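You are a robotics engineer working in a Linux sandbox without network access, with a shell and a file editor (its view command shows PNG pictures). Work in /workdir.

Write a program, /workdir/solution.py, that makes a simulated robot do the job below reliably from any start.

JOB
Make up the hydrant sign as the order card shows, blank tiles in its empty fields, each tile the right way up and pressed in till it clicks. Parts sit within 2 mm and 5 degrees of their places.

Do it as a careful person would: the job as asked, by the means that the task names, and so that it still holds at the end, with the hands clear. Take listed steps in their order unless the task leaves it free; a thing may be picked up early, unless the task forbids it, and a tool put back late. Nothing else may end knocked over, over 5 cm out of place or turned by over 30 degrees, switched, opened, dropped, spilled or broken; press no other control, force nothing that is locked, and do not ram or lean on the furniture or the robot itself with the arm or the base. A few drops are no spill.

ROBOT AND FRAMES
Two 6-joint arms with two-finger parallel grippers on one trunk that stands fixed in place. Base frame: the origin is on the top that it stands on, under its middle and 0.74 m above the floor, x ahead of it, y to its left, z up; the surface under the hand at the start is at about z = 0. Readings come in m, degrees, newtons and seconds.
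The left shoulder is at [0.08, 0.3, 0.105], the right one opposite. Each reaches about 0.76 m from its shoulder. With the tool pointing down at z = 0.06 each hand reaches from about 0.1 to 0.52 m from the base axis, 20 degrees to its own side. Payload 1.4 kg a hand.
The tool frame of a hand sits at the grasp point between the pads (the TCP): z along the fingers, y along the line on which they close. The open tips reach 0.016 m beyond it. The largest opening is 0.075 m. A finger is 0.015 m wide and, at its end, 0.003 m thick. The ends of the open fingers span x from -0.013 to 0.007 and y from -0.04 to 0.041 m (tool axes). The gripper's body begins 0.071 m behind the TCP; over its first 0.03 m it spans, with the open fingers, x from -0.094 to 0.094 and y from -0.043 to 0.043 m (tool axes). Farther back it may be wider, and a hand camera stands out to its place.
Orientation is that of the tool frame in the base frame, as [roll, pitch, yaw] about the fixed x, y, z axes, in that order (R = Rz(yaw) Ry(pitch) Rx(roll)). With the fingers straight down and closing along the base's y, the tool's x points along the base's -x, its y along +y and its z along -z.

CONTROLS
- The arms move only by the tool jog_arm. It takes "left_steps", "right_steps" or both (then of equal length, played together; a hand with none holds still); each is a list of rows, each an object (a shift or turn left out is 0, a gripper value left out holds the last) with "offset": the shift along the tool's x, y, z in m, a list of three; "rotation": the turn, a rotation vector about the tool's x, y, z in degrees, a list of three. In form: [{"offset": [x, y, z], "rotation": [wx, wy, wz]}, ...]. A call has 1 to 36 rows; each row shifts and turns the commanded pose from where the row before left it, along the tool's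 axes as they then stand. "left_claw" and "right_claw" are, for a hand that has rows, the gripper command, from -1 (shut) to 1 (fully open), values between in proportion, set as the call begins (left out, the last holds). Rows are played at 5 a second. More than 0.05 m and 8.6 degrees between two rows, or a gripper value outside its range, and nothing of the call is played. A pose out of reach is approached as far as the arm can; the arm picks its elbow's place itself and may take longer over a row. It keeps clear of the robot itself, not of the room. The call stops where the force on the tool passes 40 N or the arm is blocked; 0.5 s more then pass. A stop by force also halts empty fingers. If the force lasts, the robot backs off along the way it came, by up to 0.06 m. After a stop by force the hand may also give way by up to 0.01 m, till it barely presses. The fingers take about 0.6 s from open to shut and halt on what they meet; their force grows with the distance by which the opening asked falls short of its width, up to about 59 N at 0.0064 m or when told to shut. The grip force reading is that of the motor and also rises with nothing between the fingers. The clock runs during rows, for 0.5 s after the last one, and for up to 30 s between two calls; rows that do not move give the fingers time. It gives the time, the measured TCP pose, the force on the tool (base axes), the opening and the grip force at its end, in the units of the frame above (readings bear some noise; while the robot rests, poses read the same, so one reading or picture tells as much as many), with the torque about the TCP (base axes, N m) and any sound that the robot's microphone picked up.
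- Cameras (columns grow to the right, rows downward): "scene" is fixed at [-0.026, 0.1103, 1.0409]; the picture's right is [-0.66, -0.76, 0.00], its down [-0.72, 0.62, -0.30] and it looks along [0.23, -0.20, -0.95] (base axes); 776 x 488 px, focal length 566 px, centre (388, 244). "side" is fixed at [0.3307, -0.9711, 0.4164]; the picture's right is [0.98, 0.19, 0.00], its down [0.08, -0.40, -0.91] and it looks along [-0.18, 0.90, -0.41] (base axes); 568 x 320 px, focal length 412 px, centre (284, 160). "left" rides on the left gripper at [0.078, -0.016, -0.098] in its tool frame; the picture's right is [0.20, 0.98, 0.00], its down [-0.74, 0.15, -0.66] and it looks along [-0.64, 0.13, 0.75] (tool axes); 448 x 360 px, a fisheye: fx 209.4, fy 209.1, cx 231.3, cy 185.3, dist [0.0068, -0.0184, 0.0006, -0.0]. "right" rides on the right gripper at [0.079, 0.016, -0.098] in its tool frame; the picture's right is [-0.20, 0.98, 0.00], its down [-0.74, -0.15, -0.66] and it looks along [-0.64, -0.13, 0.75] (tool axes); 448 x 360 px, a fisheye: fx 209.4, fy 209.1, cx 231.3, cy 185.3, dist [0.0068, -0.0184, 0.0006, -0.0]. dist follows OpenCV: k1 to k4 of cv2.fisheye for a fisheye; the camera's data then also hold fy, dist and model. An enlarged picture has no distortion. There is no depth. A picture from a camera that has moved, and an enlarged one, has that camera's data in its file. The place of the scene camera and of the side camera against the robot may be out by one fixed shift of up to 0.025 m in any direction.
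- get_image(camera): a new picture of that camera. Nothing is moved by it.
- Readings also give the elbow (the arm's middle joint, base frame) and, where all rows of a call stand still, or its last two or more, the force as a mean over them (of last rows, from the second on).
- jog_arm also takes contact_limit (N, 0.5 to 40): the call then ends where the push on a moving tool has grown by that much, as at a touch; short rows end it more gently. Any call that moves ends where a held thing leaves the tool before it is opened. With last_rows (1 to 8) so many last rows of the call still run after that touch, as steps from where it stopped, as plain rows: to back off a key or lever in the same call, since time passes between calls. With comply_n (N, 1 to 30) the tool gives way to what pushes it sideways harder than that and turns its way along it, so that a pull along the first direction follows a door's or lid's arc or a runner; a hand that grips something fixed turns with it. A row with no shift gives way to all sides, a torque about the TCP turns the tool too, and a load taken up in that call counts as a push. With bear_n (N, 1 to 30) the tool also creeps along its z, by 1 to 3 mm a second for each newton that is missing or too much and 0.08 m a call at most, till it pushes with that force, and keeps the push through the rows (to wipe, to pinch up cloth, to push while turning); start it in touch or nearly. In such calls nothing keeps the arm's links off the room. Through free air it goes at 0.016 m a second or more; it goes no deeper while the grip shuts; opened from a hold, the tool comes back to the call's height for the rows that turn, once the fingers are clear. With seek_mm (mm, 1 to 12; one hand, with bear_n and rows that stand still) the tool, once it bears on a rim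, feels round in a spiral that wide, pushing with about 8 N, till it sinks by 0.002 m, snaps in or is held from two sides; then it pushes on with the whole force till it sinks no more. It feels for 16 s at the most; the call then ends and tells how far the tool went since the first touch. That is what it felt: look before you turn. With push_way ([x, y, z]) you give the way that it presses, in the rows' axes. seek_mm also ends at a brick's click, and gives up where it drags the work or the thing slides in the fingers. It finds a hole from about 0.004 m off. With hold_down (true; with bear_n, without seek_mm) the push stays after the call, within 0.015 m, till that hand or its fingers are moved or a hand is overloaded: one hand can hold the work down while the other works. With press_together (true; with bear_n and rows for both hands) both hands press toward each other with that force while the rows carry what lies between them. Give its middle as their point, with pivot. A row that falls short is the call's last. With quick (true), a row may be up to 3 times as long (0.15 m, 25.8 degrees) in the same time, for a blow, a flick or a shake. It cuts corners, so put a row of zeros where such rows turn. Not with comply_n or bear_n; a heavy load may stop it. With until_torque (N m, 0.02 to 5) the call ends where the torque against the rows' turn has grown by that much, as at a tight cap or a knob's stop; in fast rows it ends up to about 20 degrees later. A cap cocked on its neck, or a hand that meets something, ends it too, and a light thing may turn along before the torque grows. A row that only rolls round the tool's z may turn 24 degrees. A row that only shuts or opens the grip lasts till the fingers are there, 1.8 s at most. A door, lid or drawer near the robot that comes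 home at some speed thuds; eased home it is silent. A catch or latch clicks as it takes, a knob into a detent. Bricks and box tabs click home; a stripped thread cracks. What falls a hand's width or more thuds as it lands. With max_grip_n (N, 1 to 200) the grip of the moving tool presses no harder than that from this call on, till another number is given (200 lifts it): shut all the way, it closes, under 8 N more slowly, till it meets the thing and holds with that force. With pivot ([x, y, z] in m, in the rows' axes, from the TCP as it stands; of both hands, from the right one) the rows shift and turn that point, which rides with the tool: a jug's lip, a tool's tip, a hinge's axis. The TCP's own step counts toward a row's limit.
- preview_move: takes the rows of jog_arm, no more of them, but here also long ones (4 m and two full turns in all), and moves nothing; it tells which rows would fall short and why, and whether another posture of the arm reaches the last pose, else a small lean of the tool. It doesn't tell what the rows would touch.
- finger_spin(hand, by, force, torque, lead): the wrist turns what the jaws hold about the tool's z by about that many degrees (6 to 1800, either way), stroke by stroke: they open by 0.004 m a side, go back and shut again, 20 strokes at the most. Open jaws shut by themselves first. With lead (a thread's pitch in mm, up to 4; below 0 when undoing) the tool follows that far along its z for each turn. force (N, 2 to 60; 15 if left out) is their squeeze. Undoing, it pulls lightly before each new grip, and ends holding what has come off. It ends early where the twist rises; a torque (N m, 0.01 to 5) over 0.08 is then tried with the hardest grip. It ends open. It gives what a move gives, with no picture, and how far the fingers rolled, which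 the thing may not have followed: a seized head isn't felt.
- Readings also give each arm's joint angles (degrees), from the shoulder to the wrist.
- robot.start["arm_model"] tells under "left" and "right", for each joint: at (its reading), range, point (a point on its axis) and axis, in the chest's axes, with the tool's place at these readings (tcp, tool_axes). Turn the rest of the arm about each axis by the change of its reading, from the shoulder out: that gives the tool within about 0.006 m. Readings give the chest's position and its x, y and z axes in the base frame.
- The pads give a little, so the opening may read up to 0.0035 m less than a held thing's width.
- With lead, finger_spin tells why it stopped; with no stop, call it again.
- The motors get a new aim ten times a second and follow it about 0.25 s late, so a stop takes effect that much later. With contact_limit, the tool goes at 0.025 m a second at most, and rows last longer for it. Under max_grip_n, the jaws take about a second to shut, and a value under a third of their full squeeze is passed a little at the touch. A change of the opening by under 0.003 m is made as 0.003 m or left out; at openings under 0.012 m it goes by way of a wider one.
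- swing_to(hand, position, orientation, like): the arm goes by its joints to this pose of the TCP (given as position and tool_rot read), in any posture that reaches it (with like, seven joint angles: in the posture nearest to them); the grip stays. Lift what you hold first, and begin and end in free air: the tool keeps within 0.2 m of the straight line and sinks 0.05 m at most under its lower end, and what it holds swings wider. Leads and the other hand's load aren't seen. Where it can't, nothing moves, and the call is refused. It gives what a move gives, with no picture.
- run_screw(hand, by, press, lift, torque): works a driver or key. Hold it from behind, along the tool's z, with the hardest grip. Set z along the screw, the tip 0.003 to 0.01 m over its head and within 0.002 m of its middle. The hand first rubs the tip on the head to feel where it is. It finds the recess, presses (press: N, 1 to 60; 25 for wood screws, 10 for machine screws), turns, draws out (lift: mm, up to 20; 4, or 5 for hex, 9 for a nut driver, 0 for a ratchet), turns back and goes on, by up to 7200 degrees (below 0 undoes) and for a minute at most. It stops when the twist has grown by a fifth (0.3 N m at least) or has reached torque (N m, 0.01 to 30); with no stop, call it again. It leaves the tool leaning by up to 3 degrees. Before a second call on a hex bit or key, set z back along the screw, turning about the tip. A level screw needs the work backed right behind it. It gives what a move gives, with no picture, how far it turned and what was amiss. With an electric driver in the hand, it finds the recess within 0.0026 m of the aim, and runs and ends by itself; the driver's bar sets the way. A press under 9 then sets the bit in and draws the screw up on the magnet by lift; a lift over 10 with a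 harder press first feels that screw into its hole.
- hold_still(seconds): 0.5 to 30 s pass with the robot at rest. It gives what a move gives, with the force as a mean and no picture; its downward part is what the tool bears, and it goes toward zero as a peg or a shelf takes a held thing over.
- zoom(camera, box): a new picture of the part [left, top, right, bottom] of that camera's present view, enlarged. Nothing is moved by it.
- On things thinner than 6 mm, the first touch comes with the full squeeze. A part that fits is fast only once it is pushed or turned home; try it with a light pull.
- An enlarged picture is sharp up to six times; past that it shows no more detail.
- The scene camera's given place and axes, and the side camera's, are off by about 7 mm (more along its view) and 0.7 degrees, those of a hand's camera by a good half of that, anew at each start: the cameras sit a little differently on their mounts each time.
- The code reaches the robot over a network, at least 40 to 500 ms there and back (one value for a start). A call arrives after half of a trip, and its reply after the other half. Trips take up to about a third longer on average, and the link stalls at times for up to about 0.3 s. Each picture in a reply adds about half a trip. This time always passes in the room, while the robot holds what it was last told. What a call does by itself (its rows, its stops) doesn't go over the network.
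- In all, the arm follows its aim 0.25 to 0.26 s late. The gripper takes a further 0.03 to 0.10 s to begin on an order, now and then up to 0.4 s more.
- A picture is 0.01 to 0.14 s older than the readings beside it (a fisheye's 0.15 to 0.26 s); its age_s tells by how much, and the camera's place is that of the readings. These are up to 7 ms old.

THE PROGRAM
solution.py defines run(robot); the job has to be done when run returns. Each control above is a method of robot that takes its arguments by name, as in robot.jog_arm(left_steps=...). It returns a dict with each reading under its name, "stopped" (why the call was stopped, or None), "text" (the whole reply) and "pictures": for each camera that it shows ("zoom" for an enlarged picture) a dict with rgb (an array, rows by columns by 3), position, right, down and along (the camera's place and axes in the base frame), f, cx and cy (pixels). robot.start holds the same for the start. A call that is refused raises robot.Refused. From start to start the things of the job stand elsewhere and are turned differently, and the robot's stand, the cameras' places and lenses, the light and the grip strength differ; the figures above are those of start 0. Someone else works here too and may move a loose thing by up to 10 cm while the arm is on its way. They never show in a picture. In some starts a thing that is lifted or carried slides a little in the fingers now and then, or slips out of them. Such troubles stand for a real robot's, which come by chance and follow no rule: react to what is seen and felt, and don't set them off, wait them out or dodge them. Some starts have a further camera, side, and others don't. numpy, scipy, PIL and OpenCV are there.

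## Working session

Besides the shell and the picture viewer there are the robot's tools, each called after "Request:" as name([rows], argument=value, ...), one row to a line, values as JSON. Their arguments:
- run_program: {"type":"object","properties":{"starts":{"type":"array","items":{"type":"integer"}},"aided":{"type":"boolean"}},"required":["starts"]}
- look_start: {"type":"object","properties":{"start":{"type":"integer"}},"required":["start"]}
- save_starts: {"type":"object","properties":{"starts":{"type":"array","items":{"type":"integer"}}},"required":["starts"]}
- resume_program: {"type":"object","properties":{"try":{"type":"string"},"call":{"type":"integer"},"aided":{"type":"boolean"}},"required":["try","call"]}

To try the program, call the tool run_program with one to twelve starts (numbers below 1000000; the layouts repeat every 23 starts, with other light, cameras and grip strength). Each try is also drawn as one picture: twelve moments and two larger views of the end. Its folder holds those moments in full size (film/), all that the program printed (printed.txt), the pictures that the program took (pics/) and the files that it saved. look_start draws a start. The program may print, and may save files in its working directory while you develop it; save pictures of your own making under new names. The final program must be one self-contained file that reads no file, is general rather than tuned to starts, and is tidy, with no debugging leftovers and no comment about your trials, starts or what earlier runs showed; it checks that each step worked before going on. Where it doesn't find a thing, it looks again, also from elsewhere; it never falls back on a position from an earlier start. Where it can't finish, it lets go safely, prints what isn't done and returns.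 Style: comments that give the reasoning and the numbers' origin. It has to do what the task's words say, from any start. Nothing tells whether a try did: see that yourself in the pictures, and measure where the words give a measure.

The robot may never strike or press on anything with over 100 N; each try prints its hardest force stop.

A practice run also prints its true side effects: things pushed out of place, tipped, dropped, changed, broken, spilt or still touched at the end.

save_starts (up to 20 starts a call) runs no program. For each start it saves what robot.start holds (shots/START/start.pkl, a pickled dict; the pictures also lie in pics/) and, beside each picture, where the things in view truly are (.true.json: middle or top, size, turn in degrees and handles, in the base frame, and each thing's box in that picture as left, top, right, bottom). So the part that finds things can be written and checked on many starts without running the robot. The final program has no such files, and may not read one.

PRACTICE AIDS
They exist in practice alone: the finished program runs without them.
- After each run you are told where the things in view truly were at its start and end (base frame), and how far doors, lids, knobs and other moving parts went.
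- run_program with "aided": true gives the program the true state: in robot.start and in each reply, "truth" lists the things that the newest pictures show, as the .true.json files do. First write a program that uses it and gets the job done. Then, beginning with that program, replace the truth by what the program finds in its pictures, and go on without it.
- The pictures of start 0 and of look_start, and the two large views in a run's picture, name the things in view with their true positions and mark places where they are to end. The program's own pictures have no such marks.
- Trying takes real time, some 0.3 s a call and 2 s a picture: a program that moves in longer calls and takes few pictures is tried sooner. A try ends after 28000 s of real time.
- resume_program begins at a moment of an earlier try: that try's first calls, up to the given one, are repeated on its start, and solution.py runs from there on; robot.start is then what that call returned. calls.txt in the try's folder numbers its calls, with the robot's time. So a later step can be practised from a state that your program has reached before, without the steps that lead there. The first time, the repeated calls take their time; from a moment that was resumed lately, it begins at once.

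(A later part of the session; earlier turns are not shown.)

Request:
run_program(starts=[0,13,19,6])

```text
start 0: the program ran to its end; ended at 1883 s after 1198 calls; force stops 0; side effects: none; picture: runs/021_start0/film.png
truly, at the start (base frame, m): letter tile middle [0.227, -0.402, 0.005], turned -122.0 degrees; digit tile middle [0.286, 0.223, 0.005], turned -123.0 degrees; digit tile middle [0.422, -0.304, 0.005], turned 138.0 degrees; digit tile middle [0.239, 0.068, 0.005], turned -87.0 degrees; number tile middle [0.434, -0.367, 0.005], turned -141.0 degrees; digit tile middle [0.343, -0.495, 0.005], turned 63.0 degrees; digit tile middle [0.305, 0.08, 0.005], turned -82.0 degrees; comma tile middle [0.35, 0.312, 0.005], turned -173.0 degrees; digit tile middle [0.343, -0.407, 0.005], turned -96.0 degrees; blank tile middle [0.275, -0.35, 0.005], turned -74.0 degrees; blank tile middle [0.391, 0.128, 0.005], turned -103.0 degrees; narrow blank tile middle [0.117, -0.221, 0.005], turned 65.0 degrees; blank tile middle [0.15, 0.069, 0.005], turned -55.0 degrees; blank tile middle [0.37, 0.21, 0.005], turned -76.0 degrees; digit tile middle [0.25, 0.163, 0.005], turned -57.0 degrees; comma tile middle [0.108, -0.514, 0.005], turned -169.0 degrees
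truly, at the end (base frame, m): letter tile middle [0.374, -0.034, 0.017], turned -90.0 degrees; digit tile middle [0.315, -0.032, 0.017], turned -90.0 degrees; digit tile middle [0.374, -0.098, 0.017], turned -90.0 degrees; digit tile middle [0.374, -0.125, 0.017], turned -90.0 degrees; number tile middle [0.378, -0.192, 0.017], turned -90.0 degrees; digit tile middle [0.374, -0.071, 0.017], turned -90.0 degrees; digit tile middle [0.315, -0.059, 0.017], turned -90.0 degrees; comma tile middle [0.315, -0.08, 0.017], turned -90.0 degrees; digit tile middle [0.315, -0.101, 0.017], turned -90.0 degrees; blank tile middle [0.315, -0.167, 0.017], turned -90.0 degrees; blank tile middle [0.315, -0.209, 0.017], turned 90.0 degrees; narrow blank tile middle [0.315, -0.188, 0.017], turned -90.0 degrees; blank tile middle [0.315, -0.139, 0.017], turned 90.0 degrees; blank tile middle [0.37, 0.21, 0.005], turned -76.0 degrees; digit tile middle [0.25, 0.163, 0.005], turned -57.0 degrees; comma tile middle [0.108, -0.514, 0.005], turned -169.0 degrees
Stopped: no tile for an open field is in reach.
Not done: fields [14, 15, 16, 17], counted in reading order, are not as the card shows.

start 13: the program ran to its end; ended at 549 s after 345 calls; force stops 0; side effects: sign tile16 is still touched; picture: runs/021_start13/film.png
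truly, at the start (base frame, m): letter tile middle [0.231, -0.372, 0.005], turned -98.0 degrees; digit tile middle [0.231, 0.182, 0.005], turned -88.0 degrees; digit tile middle [0.39, -0.321, 0.005], turned -85.0 degrees; digit tile middle [0.256, 0.069, 0.005], turned -91.0 degrees; number tile middle [0.415, -0.402, 0.005], turned -147.0 degrees; digit tile middle [0.319, -0.506, 0.005], turned -179.0 degrees; digit tile middle [0.321, 0.056, 0.005], turned 147.0 degrees; comma tile middle [0.257, 0.249, 0.005], turned -7.0 degrees; digit tile middle [0.323, -0.366, 0.005], turned -89.0 degrees; blank tile middle [0.311, -0.31, 0.005], turned -72.0 degrees; blank tile middle [0.291, 0.178, 0.005], turned -85.0 degrees; narrow blank tile middle [0.122, -0.245, 0.005], turned 69.0 degrees; blank tile middle [0.256, 0.122, 0.005], turned -82.0 degrees; blank tile middle [0.389, 0.212, 0.005], turned -99.0 degrees; digit tile middle [0.411, 0.154, 0.005], turned -95.0 degrees; comma tile middle [0.131, -0.486, 0.005], turned -50.0 degrees
truly, at the end (base frame, m): letter tile middle [0.231, -0.372, 0.005], turned -98.0 degrees; digit tile middle [0.231, 0.182, 0.005], turned -88.0 degrees; digit tile middle [0.374, -0.098, 0.017], turned -90.0 degrees; digit tile middle [0.256, 0.069, 0.005], turned -91.0 degrees; number tile middle [0.378, -0.192, 0.017], turned -90.0 degrees; digit tile middle [0.319, -0.506, 0.005], turned -179.0 degrees; digit tile middle [0.321, 0.056, 0.005], turned 147.0 degrees; comma tile middle [0.257, 0.249, 0.005], turned -7.0 degrees; digit tile middle [0.323, -0.366, 0.005], turned -89.0 degrees; blank tile middle [0.311, -0.31, 0.005], turned -72.0 degrees; blank tile middle [0.291, 0.178, 0.005], turned -85.0 degrees; narrow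 blank tile middle [0.122, -0.245, 0.005], turned 69.0 degrees; blank tile middle [0.256, 0.122, 0.005], turned -82.0 degrees; blank tile middle [0.389, 0.212, 0.005], turned -99.0 degrees; digit tile middle [0.411, 0.154, 0.005], turned -95.0 degrees; comma tile middle [0.315, -0.08, 0.017], turned -90.0 degrees
Stopped: a move leaves the reach of the left arm.
Not done: a move leaves the reach of the left arm.
Not done: fields [1, 2, 3, 4, 5, 6, 7, 8, 9, 10, 11, 12, 13, 14, 15, 16, 17], counted in reading order, are not as the card shows.

start 19: the program ran to its end; ended at 926 s after 585 calls; force stops 0; side effects: none; picture: runs/021_start19/film.png
truly, at the start (base frame, m): letter tile middle [0.182, -0.457, 0.005], turned 64.0 degrees; digit tile middle [0.274, 0.101, 0.005], turned -95.0 degrees; digit tile middle [0.372, -0.437, 0.005], turned -28.0 degrees; digit tile middle [0.164, -0.02, 0.005], turned -86.0 degrees; number tile middle [0.402, -0.547, 0.005], turned -102.0 degrees; digit tile middle [0.196, -0.592, 0.005], turned -14.0 degrees; digit tile middle [0.244, -0.031, 0.005], turned -72.0 degrees; comma tile middle [0.096, 0.027, 0.005], turned 158.0 degrees; digit tile middle [0.306, -0.478, 0.005], turned -118.0 degrees; blank tile middle [0.24, -0.41, 0.005], turned -89.0 degrees; blank tile middle [0.393, 0.029, 0.005], turned -65.0 degrees; narrow blank tile middle [0.148, -0.283, 0.005], turned 0.0 degrees; blank tile middle [0.315, -0.032, 0.005], turned -73.0 degrees; blank tile middle [0.419, 0.123, 0.005], turned -98.0 degrees; digit tile middle [0.231, 0.048, 0.005], turned -87.0 degrees; comma tile middle [0.079, -0.476, 0.005], turned 18.0 degrees
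truly, at the end (base frame, m): letter tile middle [0.374, -0.134, 0.017], turned -90.0 degrees; digit tile middle [0.383, -0.032, 0.005], turned -89.0 degrees; digit tile middle [0.374, -0.198, 0.017], turned -90.0 degrees; digit tile middle [0.374, -0.225, 0.017], turned -90.0 degrees; number tile middle [0.378, -0.292, 0.017], turned -90.0 degrees; digit tile middle [0.374, -0.17, 0.017], turned -90.0 degrees; digit tile middle [0.315, -0.159, 0.017], turned -90.0 degrees; comma tile middle [0.263, -0.234, 0.017], turned -90.0 degrees; digit tile middle [0.315, -0.201, 0.017], turned -90.0 degrees; blank tile middle [0.24, -0.41, 0.005], turned -89.0 degrees; blank tile middle [0.263, -0.185, 0.017], turned -90.0 degrees; narrow blank tile middle [0.148, -0.283, 0.005], turned 0.0 degrees; blank tile middle [0.315, -0.032, 0.005], turned -73.0 degrees; blank tile middle [0.419, 0.123, 0.005], turned -98.0 degrees; digit tile middle [0.263, -0.213, 0.017], turned -90.0 degrees; comma tile middle [0.315, -0.18, 0.017], turned -90.0 degrees
Stopped: a move leaves the reach of the left arm.
Not done: a move leaves the reach of the left arm.
Not done: fields [6, 10, 11, 12, 13, 17], counted in reading order, are not as the card shows.

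start 6: the program ran to its end; ended at 464 s after 310 calls; force stops 0; side effects: sign tile17 is still touched; picture: runs/021_start6/film.png
truly, at the start (base frame, m): letter tile middle [0.146, -0.247, 0.005], turned 120.0 degrees; digit tile middle [0.325, 0.236, 0.005], turned -83.0 degrees; digit tile middle [0.372, -0.316, 0.005], turned -84.0 degrees; digit tile middle [0.168, 0.054, 0.005], turned -90.0 degrees; number tile middle [0.506, -0.307, 0.005], turned 143.0 degrees; digit tile middle [0.232, -0.286, 0.005], turned -58.0 degrees; digit tile middle [0.227, 0.115, 0.005], turned -97.0 degrees; comma tile middle [0.165, 0.25, 0.005], turned -96.0 degrees; digit tile middle [0.328, -0.364, 0.005], turned -98.0 degrees; blank tile middle [0.297, -0.256, 0.005], turned 167.0 degrees; blank tile middle [0.402, 0.183, 0.005], turned -80.0 degrees; narrow blank tile middle [0.234, -0.236, 0.005], turned -83.0 degrees; blank tile middle [0.187, 0.204, 0.005], turned -121.0 degrees; blank tile middle [0.428, 0.267, 0.005], turned -113.0 degrees; digit tile middle [0.316, 0.168, 0.005], turned -77.0 degrees; comma tile middle [0.258, -0.359, 0.005], turned 105.0 degrees
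truly, at the end (base frame, m): letter tile middle [0.146, -0.247, 0.005], turned 120.0 degrees; digit tile middle [0.374, -0.02, 0.017], turned -90.0 degrees; digit tile middle [0.372, -0.316, 0.005], turned -84.0 degrees; digit tile middle [0.168, 0.054, 0.005], turned -90.0 degrees; number tile middle [0.378, -0.142, 0.017], turned -90.0 degrees; digit tile middle [0.232, -0.286, 0.005], turned -58.0 degrees; digit tile middle [0.315, -0.009, 0.017], turned -90.0 degrees; comma tile middle [0.263, -0.084, 0.017], turned -90.0 degrees; digit tile middle [0.328, -0.364, 0.005], turned -98.0 degrees; blank tile middle [0.297, -0.256, 0.005], turned 167.0 degrees; blank tile middle [0.402, 0.183, 0.005], turned -80.0 degrees; narrow blank tile middle [0.234, -0.236, 0.005], turned -83.0 degrees; blank tile middle [0.187, 0.204, 0.005], turned -121.0 degrees; blank tile middle [0.428, 0.267, 0.005], turned -113.0 degrees; digit tile middle [0.316, 0.168, 0.005], turned -77.0 degrees; comma tile middle [0.315, -0.03, 0.017], turned -91.0 degrees
Stopped: a move leaves the reach of the left arm.
Not done: a move leaves the reach of the left arm.
Not done: fields [1, 3, 4, 6, 8, 9, 10, 11, 12, 13, 14, 15, 16, 17], counted in reading order, are not as the card shows.
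```

```bash
cd /workdir; for s in 0 13; do echo "== $s"; python3 dev/rep.py runs/021_start$s | cut -c1-200 | tail -32; done
```

```text
== 0
== runs/021_start0
[67 82s] loose 16 {15}
67 R0 l12 g180 (-431,32)->(-273,-139) [0.0 0.0 180.0]
84 R0 r25 g180 (2, 180) n1 z-10.9 |h1 -0.0 -0.5 1.3 -0.3 0.5 t0.9
117 R0 r50 g180 (4, 180) n1 z-12.8 |h1 -0.5 -0.5 0.8 -0.1 0.4 t0.8
146 R0 r25 g0 (3, 0) n2 z-9.3 !160 a tile has shifted in the fingers S0.19 (-162.7 -87.2 -4.2 -7.6 -7.7 90.0)
179 R0 r25 g0 (0, 0)
185 R0 r25 g180 (0, 180) n2 z-10.3 |h1 -0.4 -0.4 0.5 -0.3 0.4 t0.9
217 R0 r25 g0 (1, 0) n1 z-10.1 |h1 -0.0 -0.4 0.8 -0.0 0.5 t0.9
247 R0 r12 g0 (15, 180) n1 z-10.4 !266 a move leaves the reach of the right arm S0.11 (-36.9 -105.8 5.4 19.5 -44.2 93.2)
286 R0 l12 g90 (-10,-162)->(-11,-162) [0.0 0.0 90.0]
304 R0 r12 g180 (7, 180) n1 z-12.1 |h1 0.1 -0.5 1.4 -0.1 0.6 t1.1
336 R0 l25 g180 (-199,-14)->(-200,-14) [0.0 0.0 180.0]
353 R0 r25 g180 (8, 180) n2 z-11.0 |h1 0.2 -0.3 0.9 0.1 -0.2 t1.1
389 R0 r25 g0 (6, 0) n2 z-10.9 |h1 -0.3 -0.3 0.8 -0.3 0.6 t1.1
422 R0 l25 g180 (-343,-32)->(-220,-15) [0.0 0.0 180.0]
439 R0 r25 g180 (5, 180) n1 z-11.3 |h1 -0.1 -0.4 1.1 -0.2 0.5 t1.1
476 R4 r12 g90 (100,-201)->(-11,-162) [13.7 -10.5 104.3]
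493 R4 r12 g0 (11, 0) n1 z-11.7 |h1 -0.0 -0.5 1.3 0.1 0.4 t1.1
523 R4 r25 g0 (10, 0) n1 z-11.3 |h1 -0.2 -0.3 0.8 -0.1 0.4 t1.1
554 R4 r25 g0 (9, 0) n2 z-9.1 !568 a tile has shifted in the fingers S0.07 (-116.7 77.4 9.0 0.0 0.0 170.3)
587 R4 r25 g0 (9, 180) n1 z-11.2 |h1 -0.3 -0.2 1.1 -0.6 0.8 t1.2
618 R4 l25 g180 (-248,73)->(-202,6) [0.0 0.0 180.0]
641 R4 r25 g0 (12, 0) n3 z-9.9 |h1 -0.0 -0.2 1.1 0.1 -0.2 t1.3
764 R4 r25 g0 (-194,-94)->(-199,-34) [0.0 0.0 15.0]
780 R4 r25 g0 (3, 0) n4 z-10.6 |h3 -0.1 -0.5 0.4 -0.1 -0.4 t1.0 !906 no tile for an open field is in reach !1002 no tile for an open field is in reach !1098 no tile for an open field is in reach !1194
[1198 1883s] FILLED 13
[1198 1883s] real 1562.86 cpu 103.35
== 13
== runs/021_start13
[76 100s] loose 16 {11, 15}
76 R0 r25 g0 (2, 0) n1 z-11.8 |h1 -0.4 -0.4 0.9 -0.2 0.7 t1.4
106 R0 r50 g180 (4, 180) !112 a tile is not where it was seen
124 R0 r50 g180 (4, 180) n1 z-10.5 |h1 -0.5 -0.4 0.9 -0.1 0.5 t1.4
154 R0 r12 g180 (15, 0) n2 z-12.4 !172 a move leaves the reach of the right arm S0.12 (-2.7 -115.3 2.4 26.1 2.7 11.8)
193 R0 l12 g90 (5,-156)->(3,-157) [0.0 0.0 90.0] !230 the fingers do not settle beside a tile S0.11 (8.7 -96.7 9.0 0.0 0.0 46.9)
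243 R0 l12 g90 (2,-157)->(3,-157) [11.8 -11.8 89.4] !280 the fingers do not settle beside a tile S0.11 (7.9 -104.5 6.1 17.2 -43.3 85.8)
293 R0 l12 g270 (1,-157)->(3,-157) [-11.8 -11.8 -89.4]
313 R0 l12 g180 (7, 0) n3 z-11.4 |h3 -0.2 -0.5 1.3 -0.5 -0.5 t0.4 !344 a move leaves the reach of the left arm !344 a move leaves the reach of the left arm !344 a move leaves the reach of the left arm
[345 548s] FILLED 3
[345 548s] real 475.67 cpu 33.54
```

```bash
cd /workdir; cat src/00_head.py src/10_geom.py src/30_arm.py
```

```text
"""Make up a hydrant sign from loose tiles as its order card shows."""
from contextlib import contextmanager, suppress
from itertools import cycle, islice, product

import cv2
import numpy as np
from scipy.ndimage import binary_fill_holes, gaussian_filter1d
from scipy.optimize import least_squares, linear_sum_assignment, linprog
from scipy.spatial.transform import Rotation

# ---------------------------------------------------------------------------
# The parts. Sizes are measured in enlarged pictures of them.
# ---------------------------------------------------------------------------
SIGN = (250.0, 200.0)
WHITE = (214.0, 164.0)
SIGN_HEIGHT = 16.3
THICK = 9.0
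ROUNDING = 0.6
PLAY = 0.5
PROUD = 5.0
WIDE, NARROW, NUMBER = (25.0, 38.0), (12.0, 38.0), (50.0, 24.0)
FIELDS = [(x, 56.0, WIDE) for x in (-86.4, -49.4, -22.0, 5.4)] + [(72.0, 60.0, NUMBER)] + [
    (x + dx, y, size) for x, y in ((-53.8, -3.0), (53.8, -3.0), (0.0, -55.0))
    for dx, size in ((-34.6, WIDE), (-7.2, WIDE), (13.7, NARROW), (34.6, WIDE))]
TABLE = -SIGN_HEIGHT
CARD_SCALE = 1.224
CARD_BOARD = (-210.0, 210.0, -131.0, 171.0)
HOLDER = (292.0, 208.0)
STAND = [(HOLDER, -10.3), ((282.0, 62.0), 0.0), (SIGN, 0.0)]
RECESS = 2.9

# ---------------------------------------------------------------------------
# The hand
# ---------------------------------------------------------------------------
FOOT_PLATE = (72.0, 200.0), 20.0
TIPS = 16.0
OPENING = 75.0
TIP_CORNERS = np.array([(7.0, side * 38.7, TIPS - 1.8) for side in (-1, 1)])
STIFFNESS = np.array([80.0, 80.0, 80.0, 10.0, 10.0, 10.0])
STICTION = np.array([0.5, 0.9, 0.8, 0.6, 0.3, 0.5])
TRAVEL = 28.0
GRIP = 4.4


# ---------------------------------------------------------------------------
# Poses are 4 x 4 matrices, lengths in mm.
# ---------------------------------------------------------------------------
def pose(turn=np.eye(3), place=(0, 0, 0)):
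    T = np.eye(4)
    T[:3, :3], T[:3, 3] = turn, place
    return T


def shift(x=0.0, y=0.0, z=0.0):
    return pose(place=(x, y, z))


def turn_by(vector):
    """The rotation matrix of a rotation vector in degrees."""
    return cv2.Rodrigues(np.radians(np.asarray(vector, float)))[0]


def turn_of(T):
    """The rotation vector of a pose in degrees."""
    return Rotation.from_matrix(T[:3, :3]).as_rotvec(degrees=True)


def level(x, y, z, yaw=0.0):
    return pose(turn_by((0, 0, yaw)), (x, y, z))


def yaw_of(T):
    return np.degrees(np.arctan2(T[1, 0], T[0, 0]))


def tilt_of(T):
    return np.degrees(np.arccos(np.clip(T[2, 2], -1, 1)))


def twist(six):
    return pose(turn_by(six[3:]), six[:3])


def untwist(T):
    return np.r_[T[:3, 3], turn_of(T)]


def inverse(T):
    return pose(T[:3, :3].T, -T[:3, :3].T @ T[:3, 3])


def carry(T, points):
    return np.asarray(points, float) @ T[:3, :3].T + T[:3, 3]


def norm(vector):
    return float(np.linalg.norm(vector))


def box_corners(size, top=0.0, bottom=-THICK):
    """The corners of a tile; its frame lies in the middle of its printed face."""
    return np.array([(x * size[0] / 2, y * size[1] / 2, z) for z in (top, bottom)
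                     for x, y in ((-1, 1), (1, 1), (1, -1), (-1, -1))])


def rectangle_distance(points, size):
    """How far points lie outside a rectangle round the origin; negative inside."""
    beyond = np.abs(points[..., :2]) - np.array(size) / 2
    return np.linalg.norm(np.maximum(beyond, 0), axis=-1) + np.minimum(beyond.max(-1), 0)


HALF_TURN = level(0, 0, 0, 180)
POINT_DOWN = np.diag([1.0, -1.0, -1.0, 1.0])


# ---------------------------------------------------------------------------
# The arms
# ---------------------------------------------------------------------------
class Trouble(Exception):
    """A step did not work out."""


def finger_points(opening, side):
    """The outer shape of a finger as (x, thickness, height over its tip), from pictures of its side."""
    shape = np.array([(7, 3, 0), (0, 3, 0), (-8, 3, 0), (7, 0, 0), (-8, 0, 0), (-12, 4, 4), (-17, 6, 10), (7, 11, 25),
                      (-28, 10, 22), (-52, 20, 40), (-94, 28, 50), (7, 30, 60), (-45, 30, 60), (-94, 30, 90)], float)
    return np.c_[shape[:, 0], side * (opening / 2 + shape[:, 1]), TIPS - shape[:, 2]]


def find_tip_corners(picture, brightest, mount, shade):
    """The pixels of the open fingers' front corners; `brightest` shows them dark on a light ground."""
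    view, corners, half = inverse(mount), [], 32
    for corner in TIP_CORNERS:
        here, beside, beyond = picture.pixels(view, corner + np.array([(0, 0, 0), (0, 1, 0), (0, 0, 1)]))
        out = (beside - here)[::-1] * (-1, 1) / norm(beside - here)
        out *= np.sign(out @ (beyond - here))
        patch = cv2.getRectSubPix(brightest, (2 * half + 1,) * 2, tuple(here))
        patch = cv2.resize(patch, None, fx=5, fy=5, interpolation=cv2.INTER_CUBIC)
        dark = patch < np.interp(shade, (0, 1), np.percentile(patch, (3, 70)))
        _, labels, stats, _ = cv2.connectedComponentsWithStats(dark.astype(np.uint8))
        finger = np.argwhere(labels == 1 + stats[1:, cv2.CC_STAT_AREA].argmax())[:, ::-1]
        finger = (finger - 2) / 5 - half
        reach = finger @ out
        end = finger[reach > reach.max() - 1.5].mean(0)
        corners.append(here + end + out * (reach.max() - end @ out))
    return np.array(corners)


def row_between(start, end):
    step = untwist(inverse(start) @ end)
    return {"offset": (step[:3] / 1000).tolist(), "rotation": step[3:].tolist()}


class Arm:
    """One arm. Poses are those of the true tool in the sign's frame, angles are the motors' readings."""

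    TURNING = [0, 1, 3, 4, 5, 6]  # the third of the seven joints in the readings is fixed
    WIDE_BOX = [130, 30, 330, 200]  # of the hand's camera: the fingertips and all below the camera
    SIGN_BOX = [100, 25, 360, 255]  # enough of the sign's print to fix its distance, over any field
    NEAR_BOX = [160, 105, 300, 245]  # what is between the fingers, and 40 mm round it

    def __init__(self, robot, name):
        self.robot, self.name, self.reply = robot, name, robot.start
        model = robot.start["arm_model"][name]
        chest = pose(np.array(robot.start["chest axes"]).T, 1000 * np.array(robot.start["chest position"]))
        self.at, self.limits = (np.array(model[key])[self.TURNING] for key in ("at", "range"))
        self.points = carry(chest, 1000 * np.array(model["point"])[self.TURNING])
        axes = np.array(model["axis"])[self.TURNING] @ chest[:3, :3].T
        self.axes = axes / np.linalg.norm(axes, axis=1, keepdims=True)
        self.home = chest @ pose(Rotation.from_matrix(np.array(model["tool_axes"]).T).as_matrix(),
                                 1000 * np.array(model["tcp"]))
        self.lens = Picture(robot.start["pictures"][name])
        self.given_mount = self.mount = inverse(self.read_pose()) @ self.lens.camera
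        self.offsets = np.zeros(6)  # true angles less readings
        self.sign = np.eye(4)  # the sign in the base frame, as this arm finds it
        self.sightings, self.tips = [], None
        self.aim = self.angles()
        self.lags = 0.6 * np.array([-STICTION, STICTION])  # how far each joint trails, going down and going up
        self.heard = ""

    # -- kinematics --
    def chain(self, angles):
        """The tool in the base frame, and each joint's axis and a point on it."""
        T, axes, points = np.eye(4), [], []
        for axis, point, change in zip(self.axes, self.points, angles - self.at):
            axes.append(T[:3, :3] @ axis)
            points.append(carry(T, point))
            turn = turn_by(axis * change)
            T = T @ pose(turn, point - turn @ point)
        return T @ self.home, np.array(axes), np.array(points)

    def converge(self, goal, angles):
        """The angles near the given ones that put the model's tool on a pose in the base frame."""
        lever = 200.0  # weighs turns against shifts
        for _ in range(25):
            T, axes, points = self.chain(angles)
            miss = np.r_[goal[:3, 3] - T[:3, 3], lever * np.radians(turn_of(goal @ inverse(T)))]
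            if norm(miss) < 0.01:
                return angles
            rates = np.c_[np.cross(axes, T[:3, 3] - points), lever * axes]
            step = np.degrees(np.linalg.solve(rates @ rates.T + 10 * np.eye(6), rates @ miss))
            angles = angles + step * min(1, 25 / np.abs(step).max())
        return None

    def solve(self, tool, margin=2.0):
        """The readings for a tool pose, or None if a joint would be within `margin` of its end."""
        goal = self.sign @ tool
        wrist = carry(goal, (-44, 0, 0)) - self.points[0]  # the roll axis runs 44 mm beside the fingers
        angles = np.array([self.axes[0, 2] * np.degrees(np.arctan2(wrist[1], wrist[0])), 10, 100, 70, 90, 0])
        T, axes, _ = self.chain(angles)
        angles[5] = turn_of(goal @ inverse(T)) @ axes[5]
        angles = self.converge(goal, angles)
        if angles is None:
            return None
        angles = (angles - self.offsets + 180) % 360 - 180
        inside = (angles >= self.limits[:, 0] + margin) & (angles <= self.limits[:, 1] - margin)
        return angles if inside.all() and angles[2] > 20 else None  # a stretched elbow cannot steer

    def reach(self, tool):
        """The readings for a tool pose that is needed."""
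        angles = self.solve(tool, margin=0)
        if angles is None:
            raise Trouble(f"a move leaves the reach of the {self.name} arm")
        return angles

    def tool(self, angles=None):
        return inverse(self.sign) @ self.chain((self.angles() if angles is None else angles) + self.offsets)[0]

    def foot(self):
        """Where the arm stands."""
        return carry(inverse(self.sign), self.points[0])

    def outward(self, tool, by):
        """A tool pose moved away from the arm's foot."""
        way = (tool[:3, 3] - self.foot()) * (1, 1, 0)
        return pose(place=by * way / norm(way)) @ tool

    def leaning(self, angles, force, point):
        """How far beyond `angles` the soft joints must aim to push with a force (N) at a point."""
        _, axes, points = self.chain(angles + self.offsets)
        torques = np.cross(axes, carry(self.sign, point) - points) @ (self.sign[:3, :3] @ force) / 1000
        return np.degrees(torques / STIFFNESS)

    # -- readings --
    def read_pose(self):
        turn = Rotation.from_euler("xyz", self.reply[self.name + "_tool_rot"], degrees=True).as_matrix()
        return pose(turn, 1000 * np.array(self.reply[self.name + "_position"]))

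    def angles(self, read=None):
        """The joint readings, refined by the pose's reading, which has more digits."""
        coarse = np.array(self.reply[self.name + "_joint angles"])[self.TURNING]
        fine = self.converge(self.read_pose() if read is None else read, coarse)
        return coarse if fine is None else fine

    def opening(self):
        return 1000 * self.reply[self.name + "_width"]

    def force(self):
        reading = self.reply.get(self.name + "_mean force", self.reply[self.name + "_wrist_force"])
        return np.array(reading) @ self.sign[:3, :3]

    # -- moves --
    def swing(self, angles):
        """A move by the joints. Unlike rows it names its end outright, so it also clears their drift."""
        T = self.chain(angles)[0]
        try:
            self.reply = self.robot.swing_to(
                hand=self.name, position=(T[:3, 3] / 1000).tolist(), like=np.insert(angles, 2, 0).tolist(),
                orientation=Rotation.from_matrix(T[:3, :3]).as_euler("xyz", degrees=True).tolist())
        except self.robot.Refused as refusal:
            raise Trouble(f"the {self.name} arm cannot swing there: {refusal}") from refusal
        self.aim = np.array(angles, float)

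    def rows(self, path):
        """The rows along a list of angles, split where a step is longer than a row may be."""
        rows, before = [], self.aim
        for angles in path:
            step = untwist(inverse(self.chain(before)[0]) @ self.chain(angles)[0])
            count = int(max(norm(step[:3]) / 40, norm(step[3:]) / 8)) + 1
            poses = [self.chain(part)[0] for part in np.linspace(before, angles, count + 1)]
            rows += [row_between(start, end) for start, end in zip(poses, poses[1:])]
            before = angles
        return rows

    def play(self, path, opening=None):
        """Aim at each of the angles in turn, a fifth of a second each."""
        rows = self.rows(path)
        claw = {} if opening is None else {self.name + "_claw": float(np.clip(2 * opening / OPENING - 1, -1, 1))}
        for first in range(0, len(rows), 36):
            self.reply = self.robot.jog_arm(**{self.name + "_steps": rows[first:first + 36]}, **claw)
            self.heard += str(self.reply.get("heard") or "")
            if self.reply["stopped"] or "out of reach" in self.reply["text"]:
                self.swing(self.angles())
                return False
        self.aim = np.array(path[-1], float)
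        return True

    def allows(self, path):
        """Whether the robot would play a path to its end; it alone knows where the arm meets its body."""
        poses = [self.chain(angles)[0] for angles in [self.aim] + path[::-(len(path) // 36 + 1)][::-1]]
        rows = [row_between(start, end) for start, end in zip(poses, poses[1:])]
        return "fall short" not in self.robot.preview_move(**{self.name + "_steps": rows})["text"]

    def wait(self, rows, opening=None):
        self.play([self.aim] * rows, opening)

    def creep(self, goal, opening=None):
        """Go to a posture close by, each joint aiming beyond it by as much as its friction holds it back."""
        now = self.angles()
        move, joints = goal - now, np.arange(6)
        way = (move > 0).astype(int)
        lag = self.lags[way, joints] * (np.abs(move) > 0.08)
        count = int(np.clip(np.abs(move)[:3].max() / 0.4, 2, 12))
        if not self.play(list(np.linspace(now, goal, count + 1)[1:] + lag) + [goal + lag] * 2, opening):
            raise Trouble(f"the {self.name} arm was stopped short of its aim")
        trailing = np.clip(self.aim - self.angles(), -1.5 * STICTION, 1.5 * STICTION)
        self.lags[way, joints] += 0.4 * (trailing - lag) * (np.abs(move) > 0.5)
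        dbg('creep', now, 'move', goal - now, 'used', lag, 'lag', self.aim - self.angles(), 'miss', untwist(inverse(self.tool(goal)) @ self.tool()))  #DBG

    def straight(self, start, end, step):
        """The angles along a straight line between two tool poses, `step` mm apart."""
        count = int(norm(end[:3, 3] - start[:3, 3]) / step) + 1
        turn, path = turn_of(end @ inverse(start)), []
        for share in np.arange(1, count + 1) / count:
            place = start[:3, 3] + share * (end[:3, 3] - start[:3, 3])
            path.append(self.reach(pose(turn_by(share * turn) @ start[:3, :3], place)))
        return path

    # -- the hand's camera --
    def look(self, box):
        """An enlarged picture, the readings it was taken at, and the view of the sign that these predict."""
        picture = Picture(self.robot.zoom(camera=self.name, box=box)["pictures"]["zoom"])
        angles = self.angles(picture.camera @ inverse(self.given_mount))
        return picture, angles, inverse(self.tool(angles) @ self.mount)

    def fingers(self):
        """The fingers as bodies that hide things in the camera's picture."""
        return [(inverse(self.mount), np.r_[points, points * (1, 0, 1) + (0, side * self.opening() / 2, 0)])
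                for side in (-1, 1) for points in (finger_points(self.opening(), side)[part] for part in (slice(0, 9), slice(7, 14)))]

    def calibrate(self):
        """Fit the joints' offsets, the camera's mount and the sign's place to all that was seen of them."""
        def unpack(values):
            return np.r_[0, values[:5]], self.given_mount @ twist(values[5:11]), level(*values[11:])

        def misses(values):
            offsets, mount, sign = unpack(values)
            # The usual sizes of the errors, from the robot's description, keep unseen ones near zero.
            terms = [values[:11] / (1, 1, 4, 1.5, 1, 4, 4, 4, 0.4, 0.4, 0.4), [(values[13] - SIGN_HEIGHT) / 5]]
            for angles, view in self.sightings:
                by_joints, by_sight = self.chain(angles + offsets)[0], sign @ inverse(mount @ view)
                terms.append(untwist(inverse(by_sight) @ by_joints) / (0.6, 0.6, 0.6, 0.15, 0.15, 0.15))
            if self.tips is not None:
                picture, pixels = self.tips
                terms.append((picture.pixels(inverse(mount), TIP_CORNERS) - pixels).ravel() / 0.15)
            return np.concatenate(terms)

        start = np.r_[self.offsets[1:], untwist(inverse(self.given_mount) @ self.mount), self.sign[:3, 3], yaw_of(self.sign)]
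        fit = least_squares(misses, start, diff_step=1e-4, x_scale=1.0, jac=lambda values: np.array(
            [misses(values + 0.01 * unit) - misses(values) for unit in np.eye(len(values))]).T / 0.01, max_nfev=12)
        self.offsets, self.mount, self.sign = unpack(fit.x)
        dbg(self.name, 'cal', fit.x, 'rms', np.sqrt(np.mean(fit.fun ** 2)))  #DBG
```

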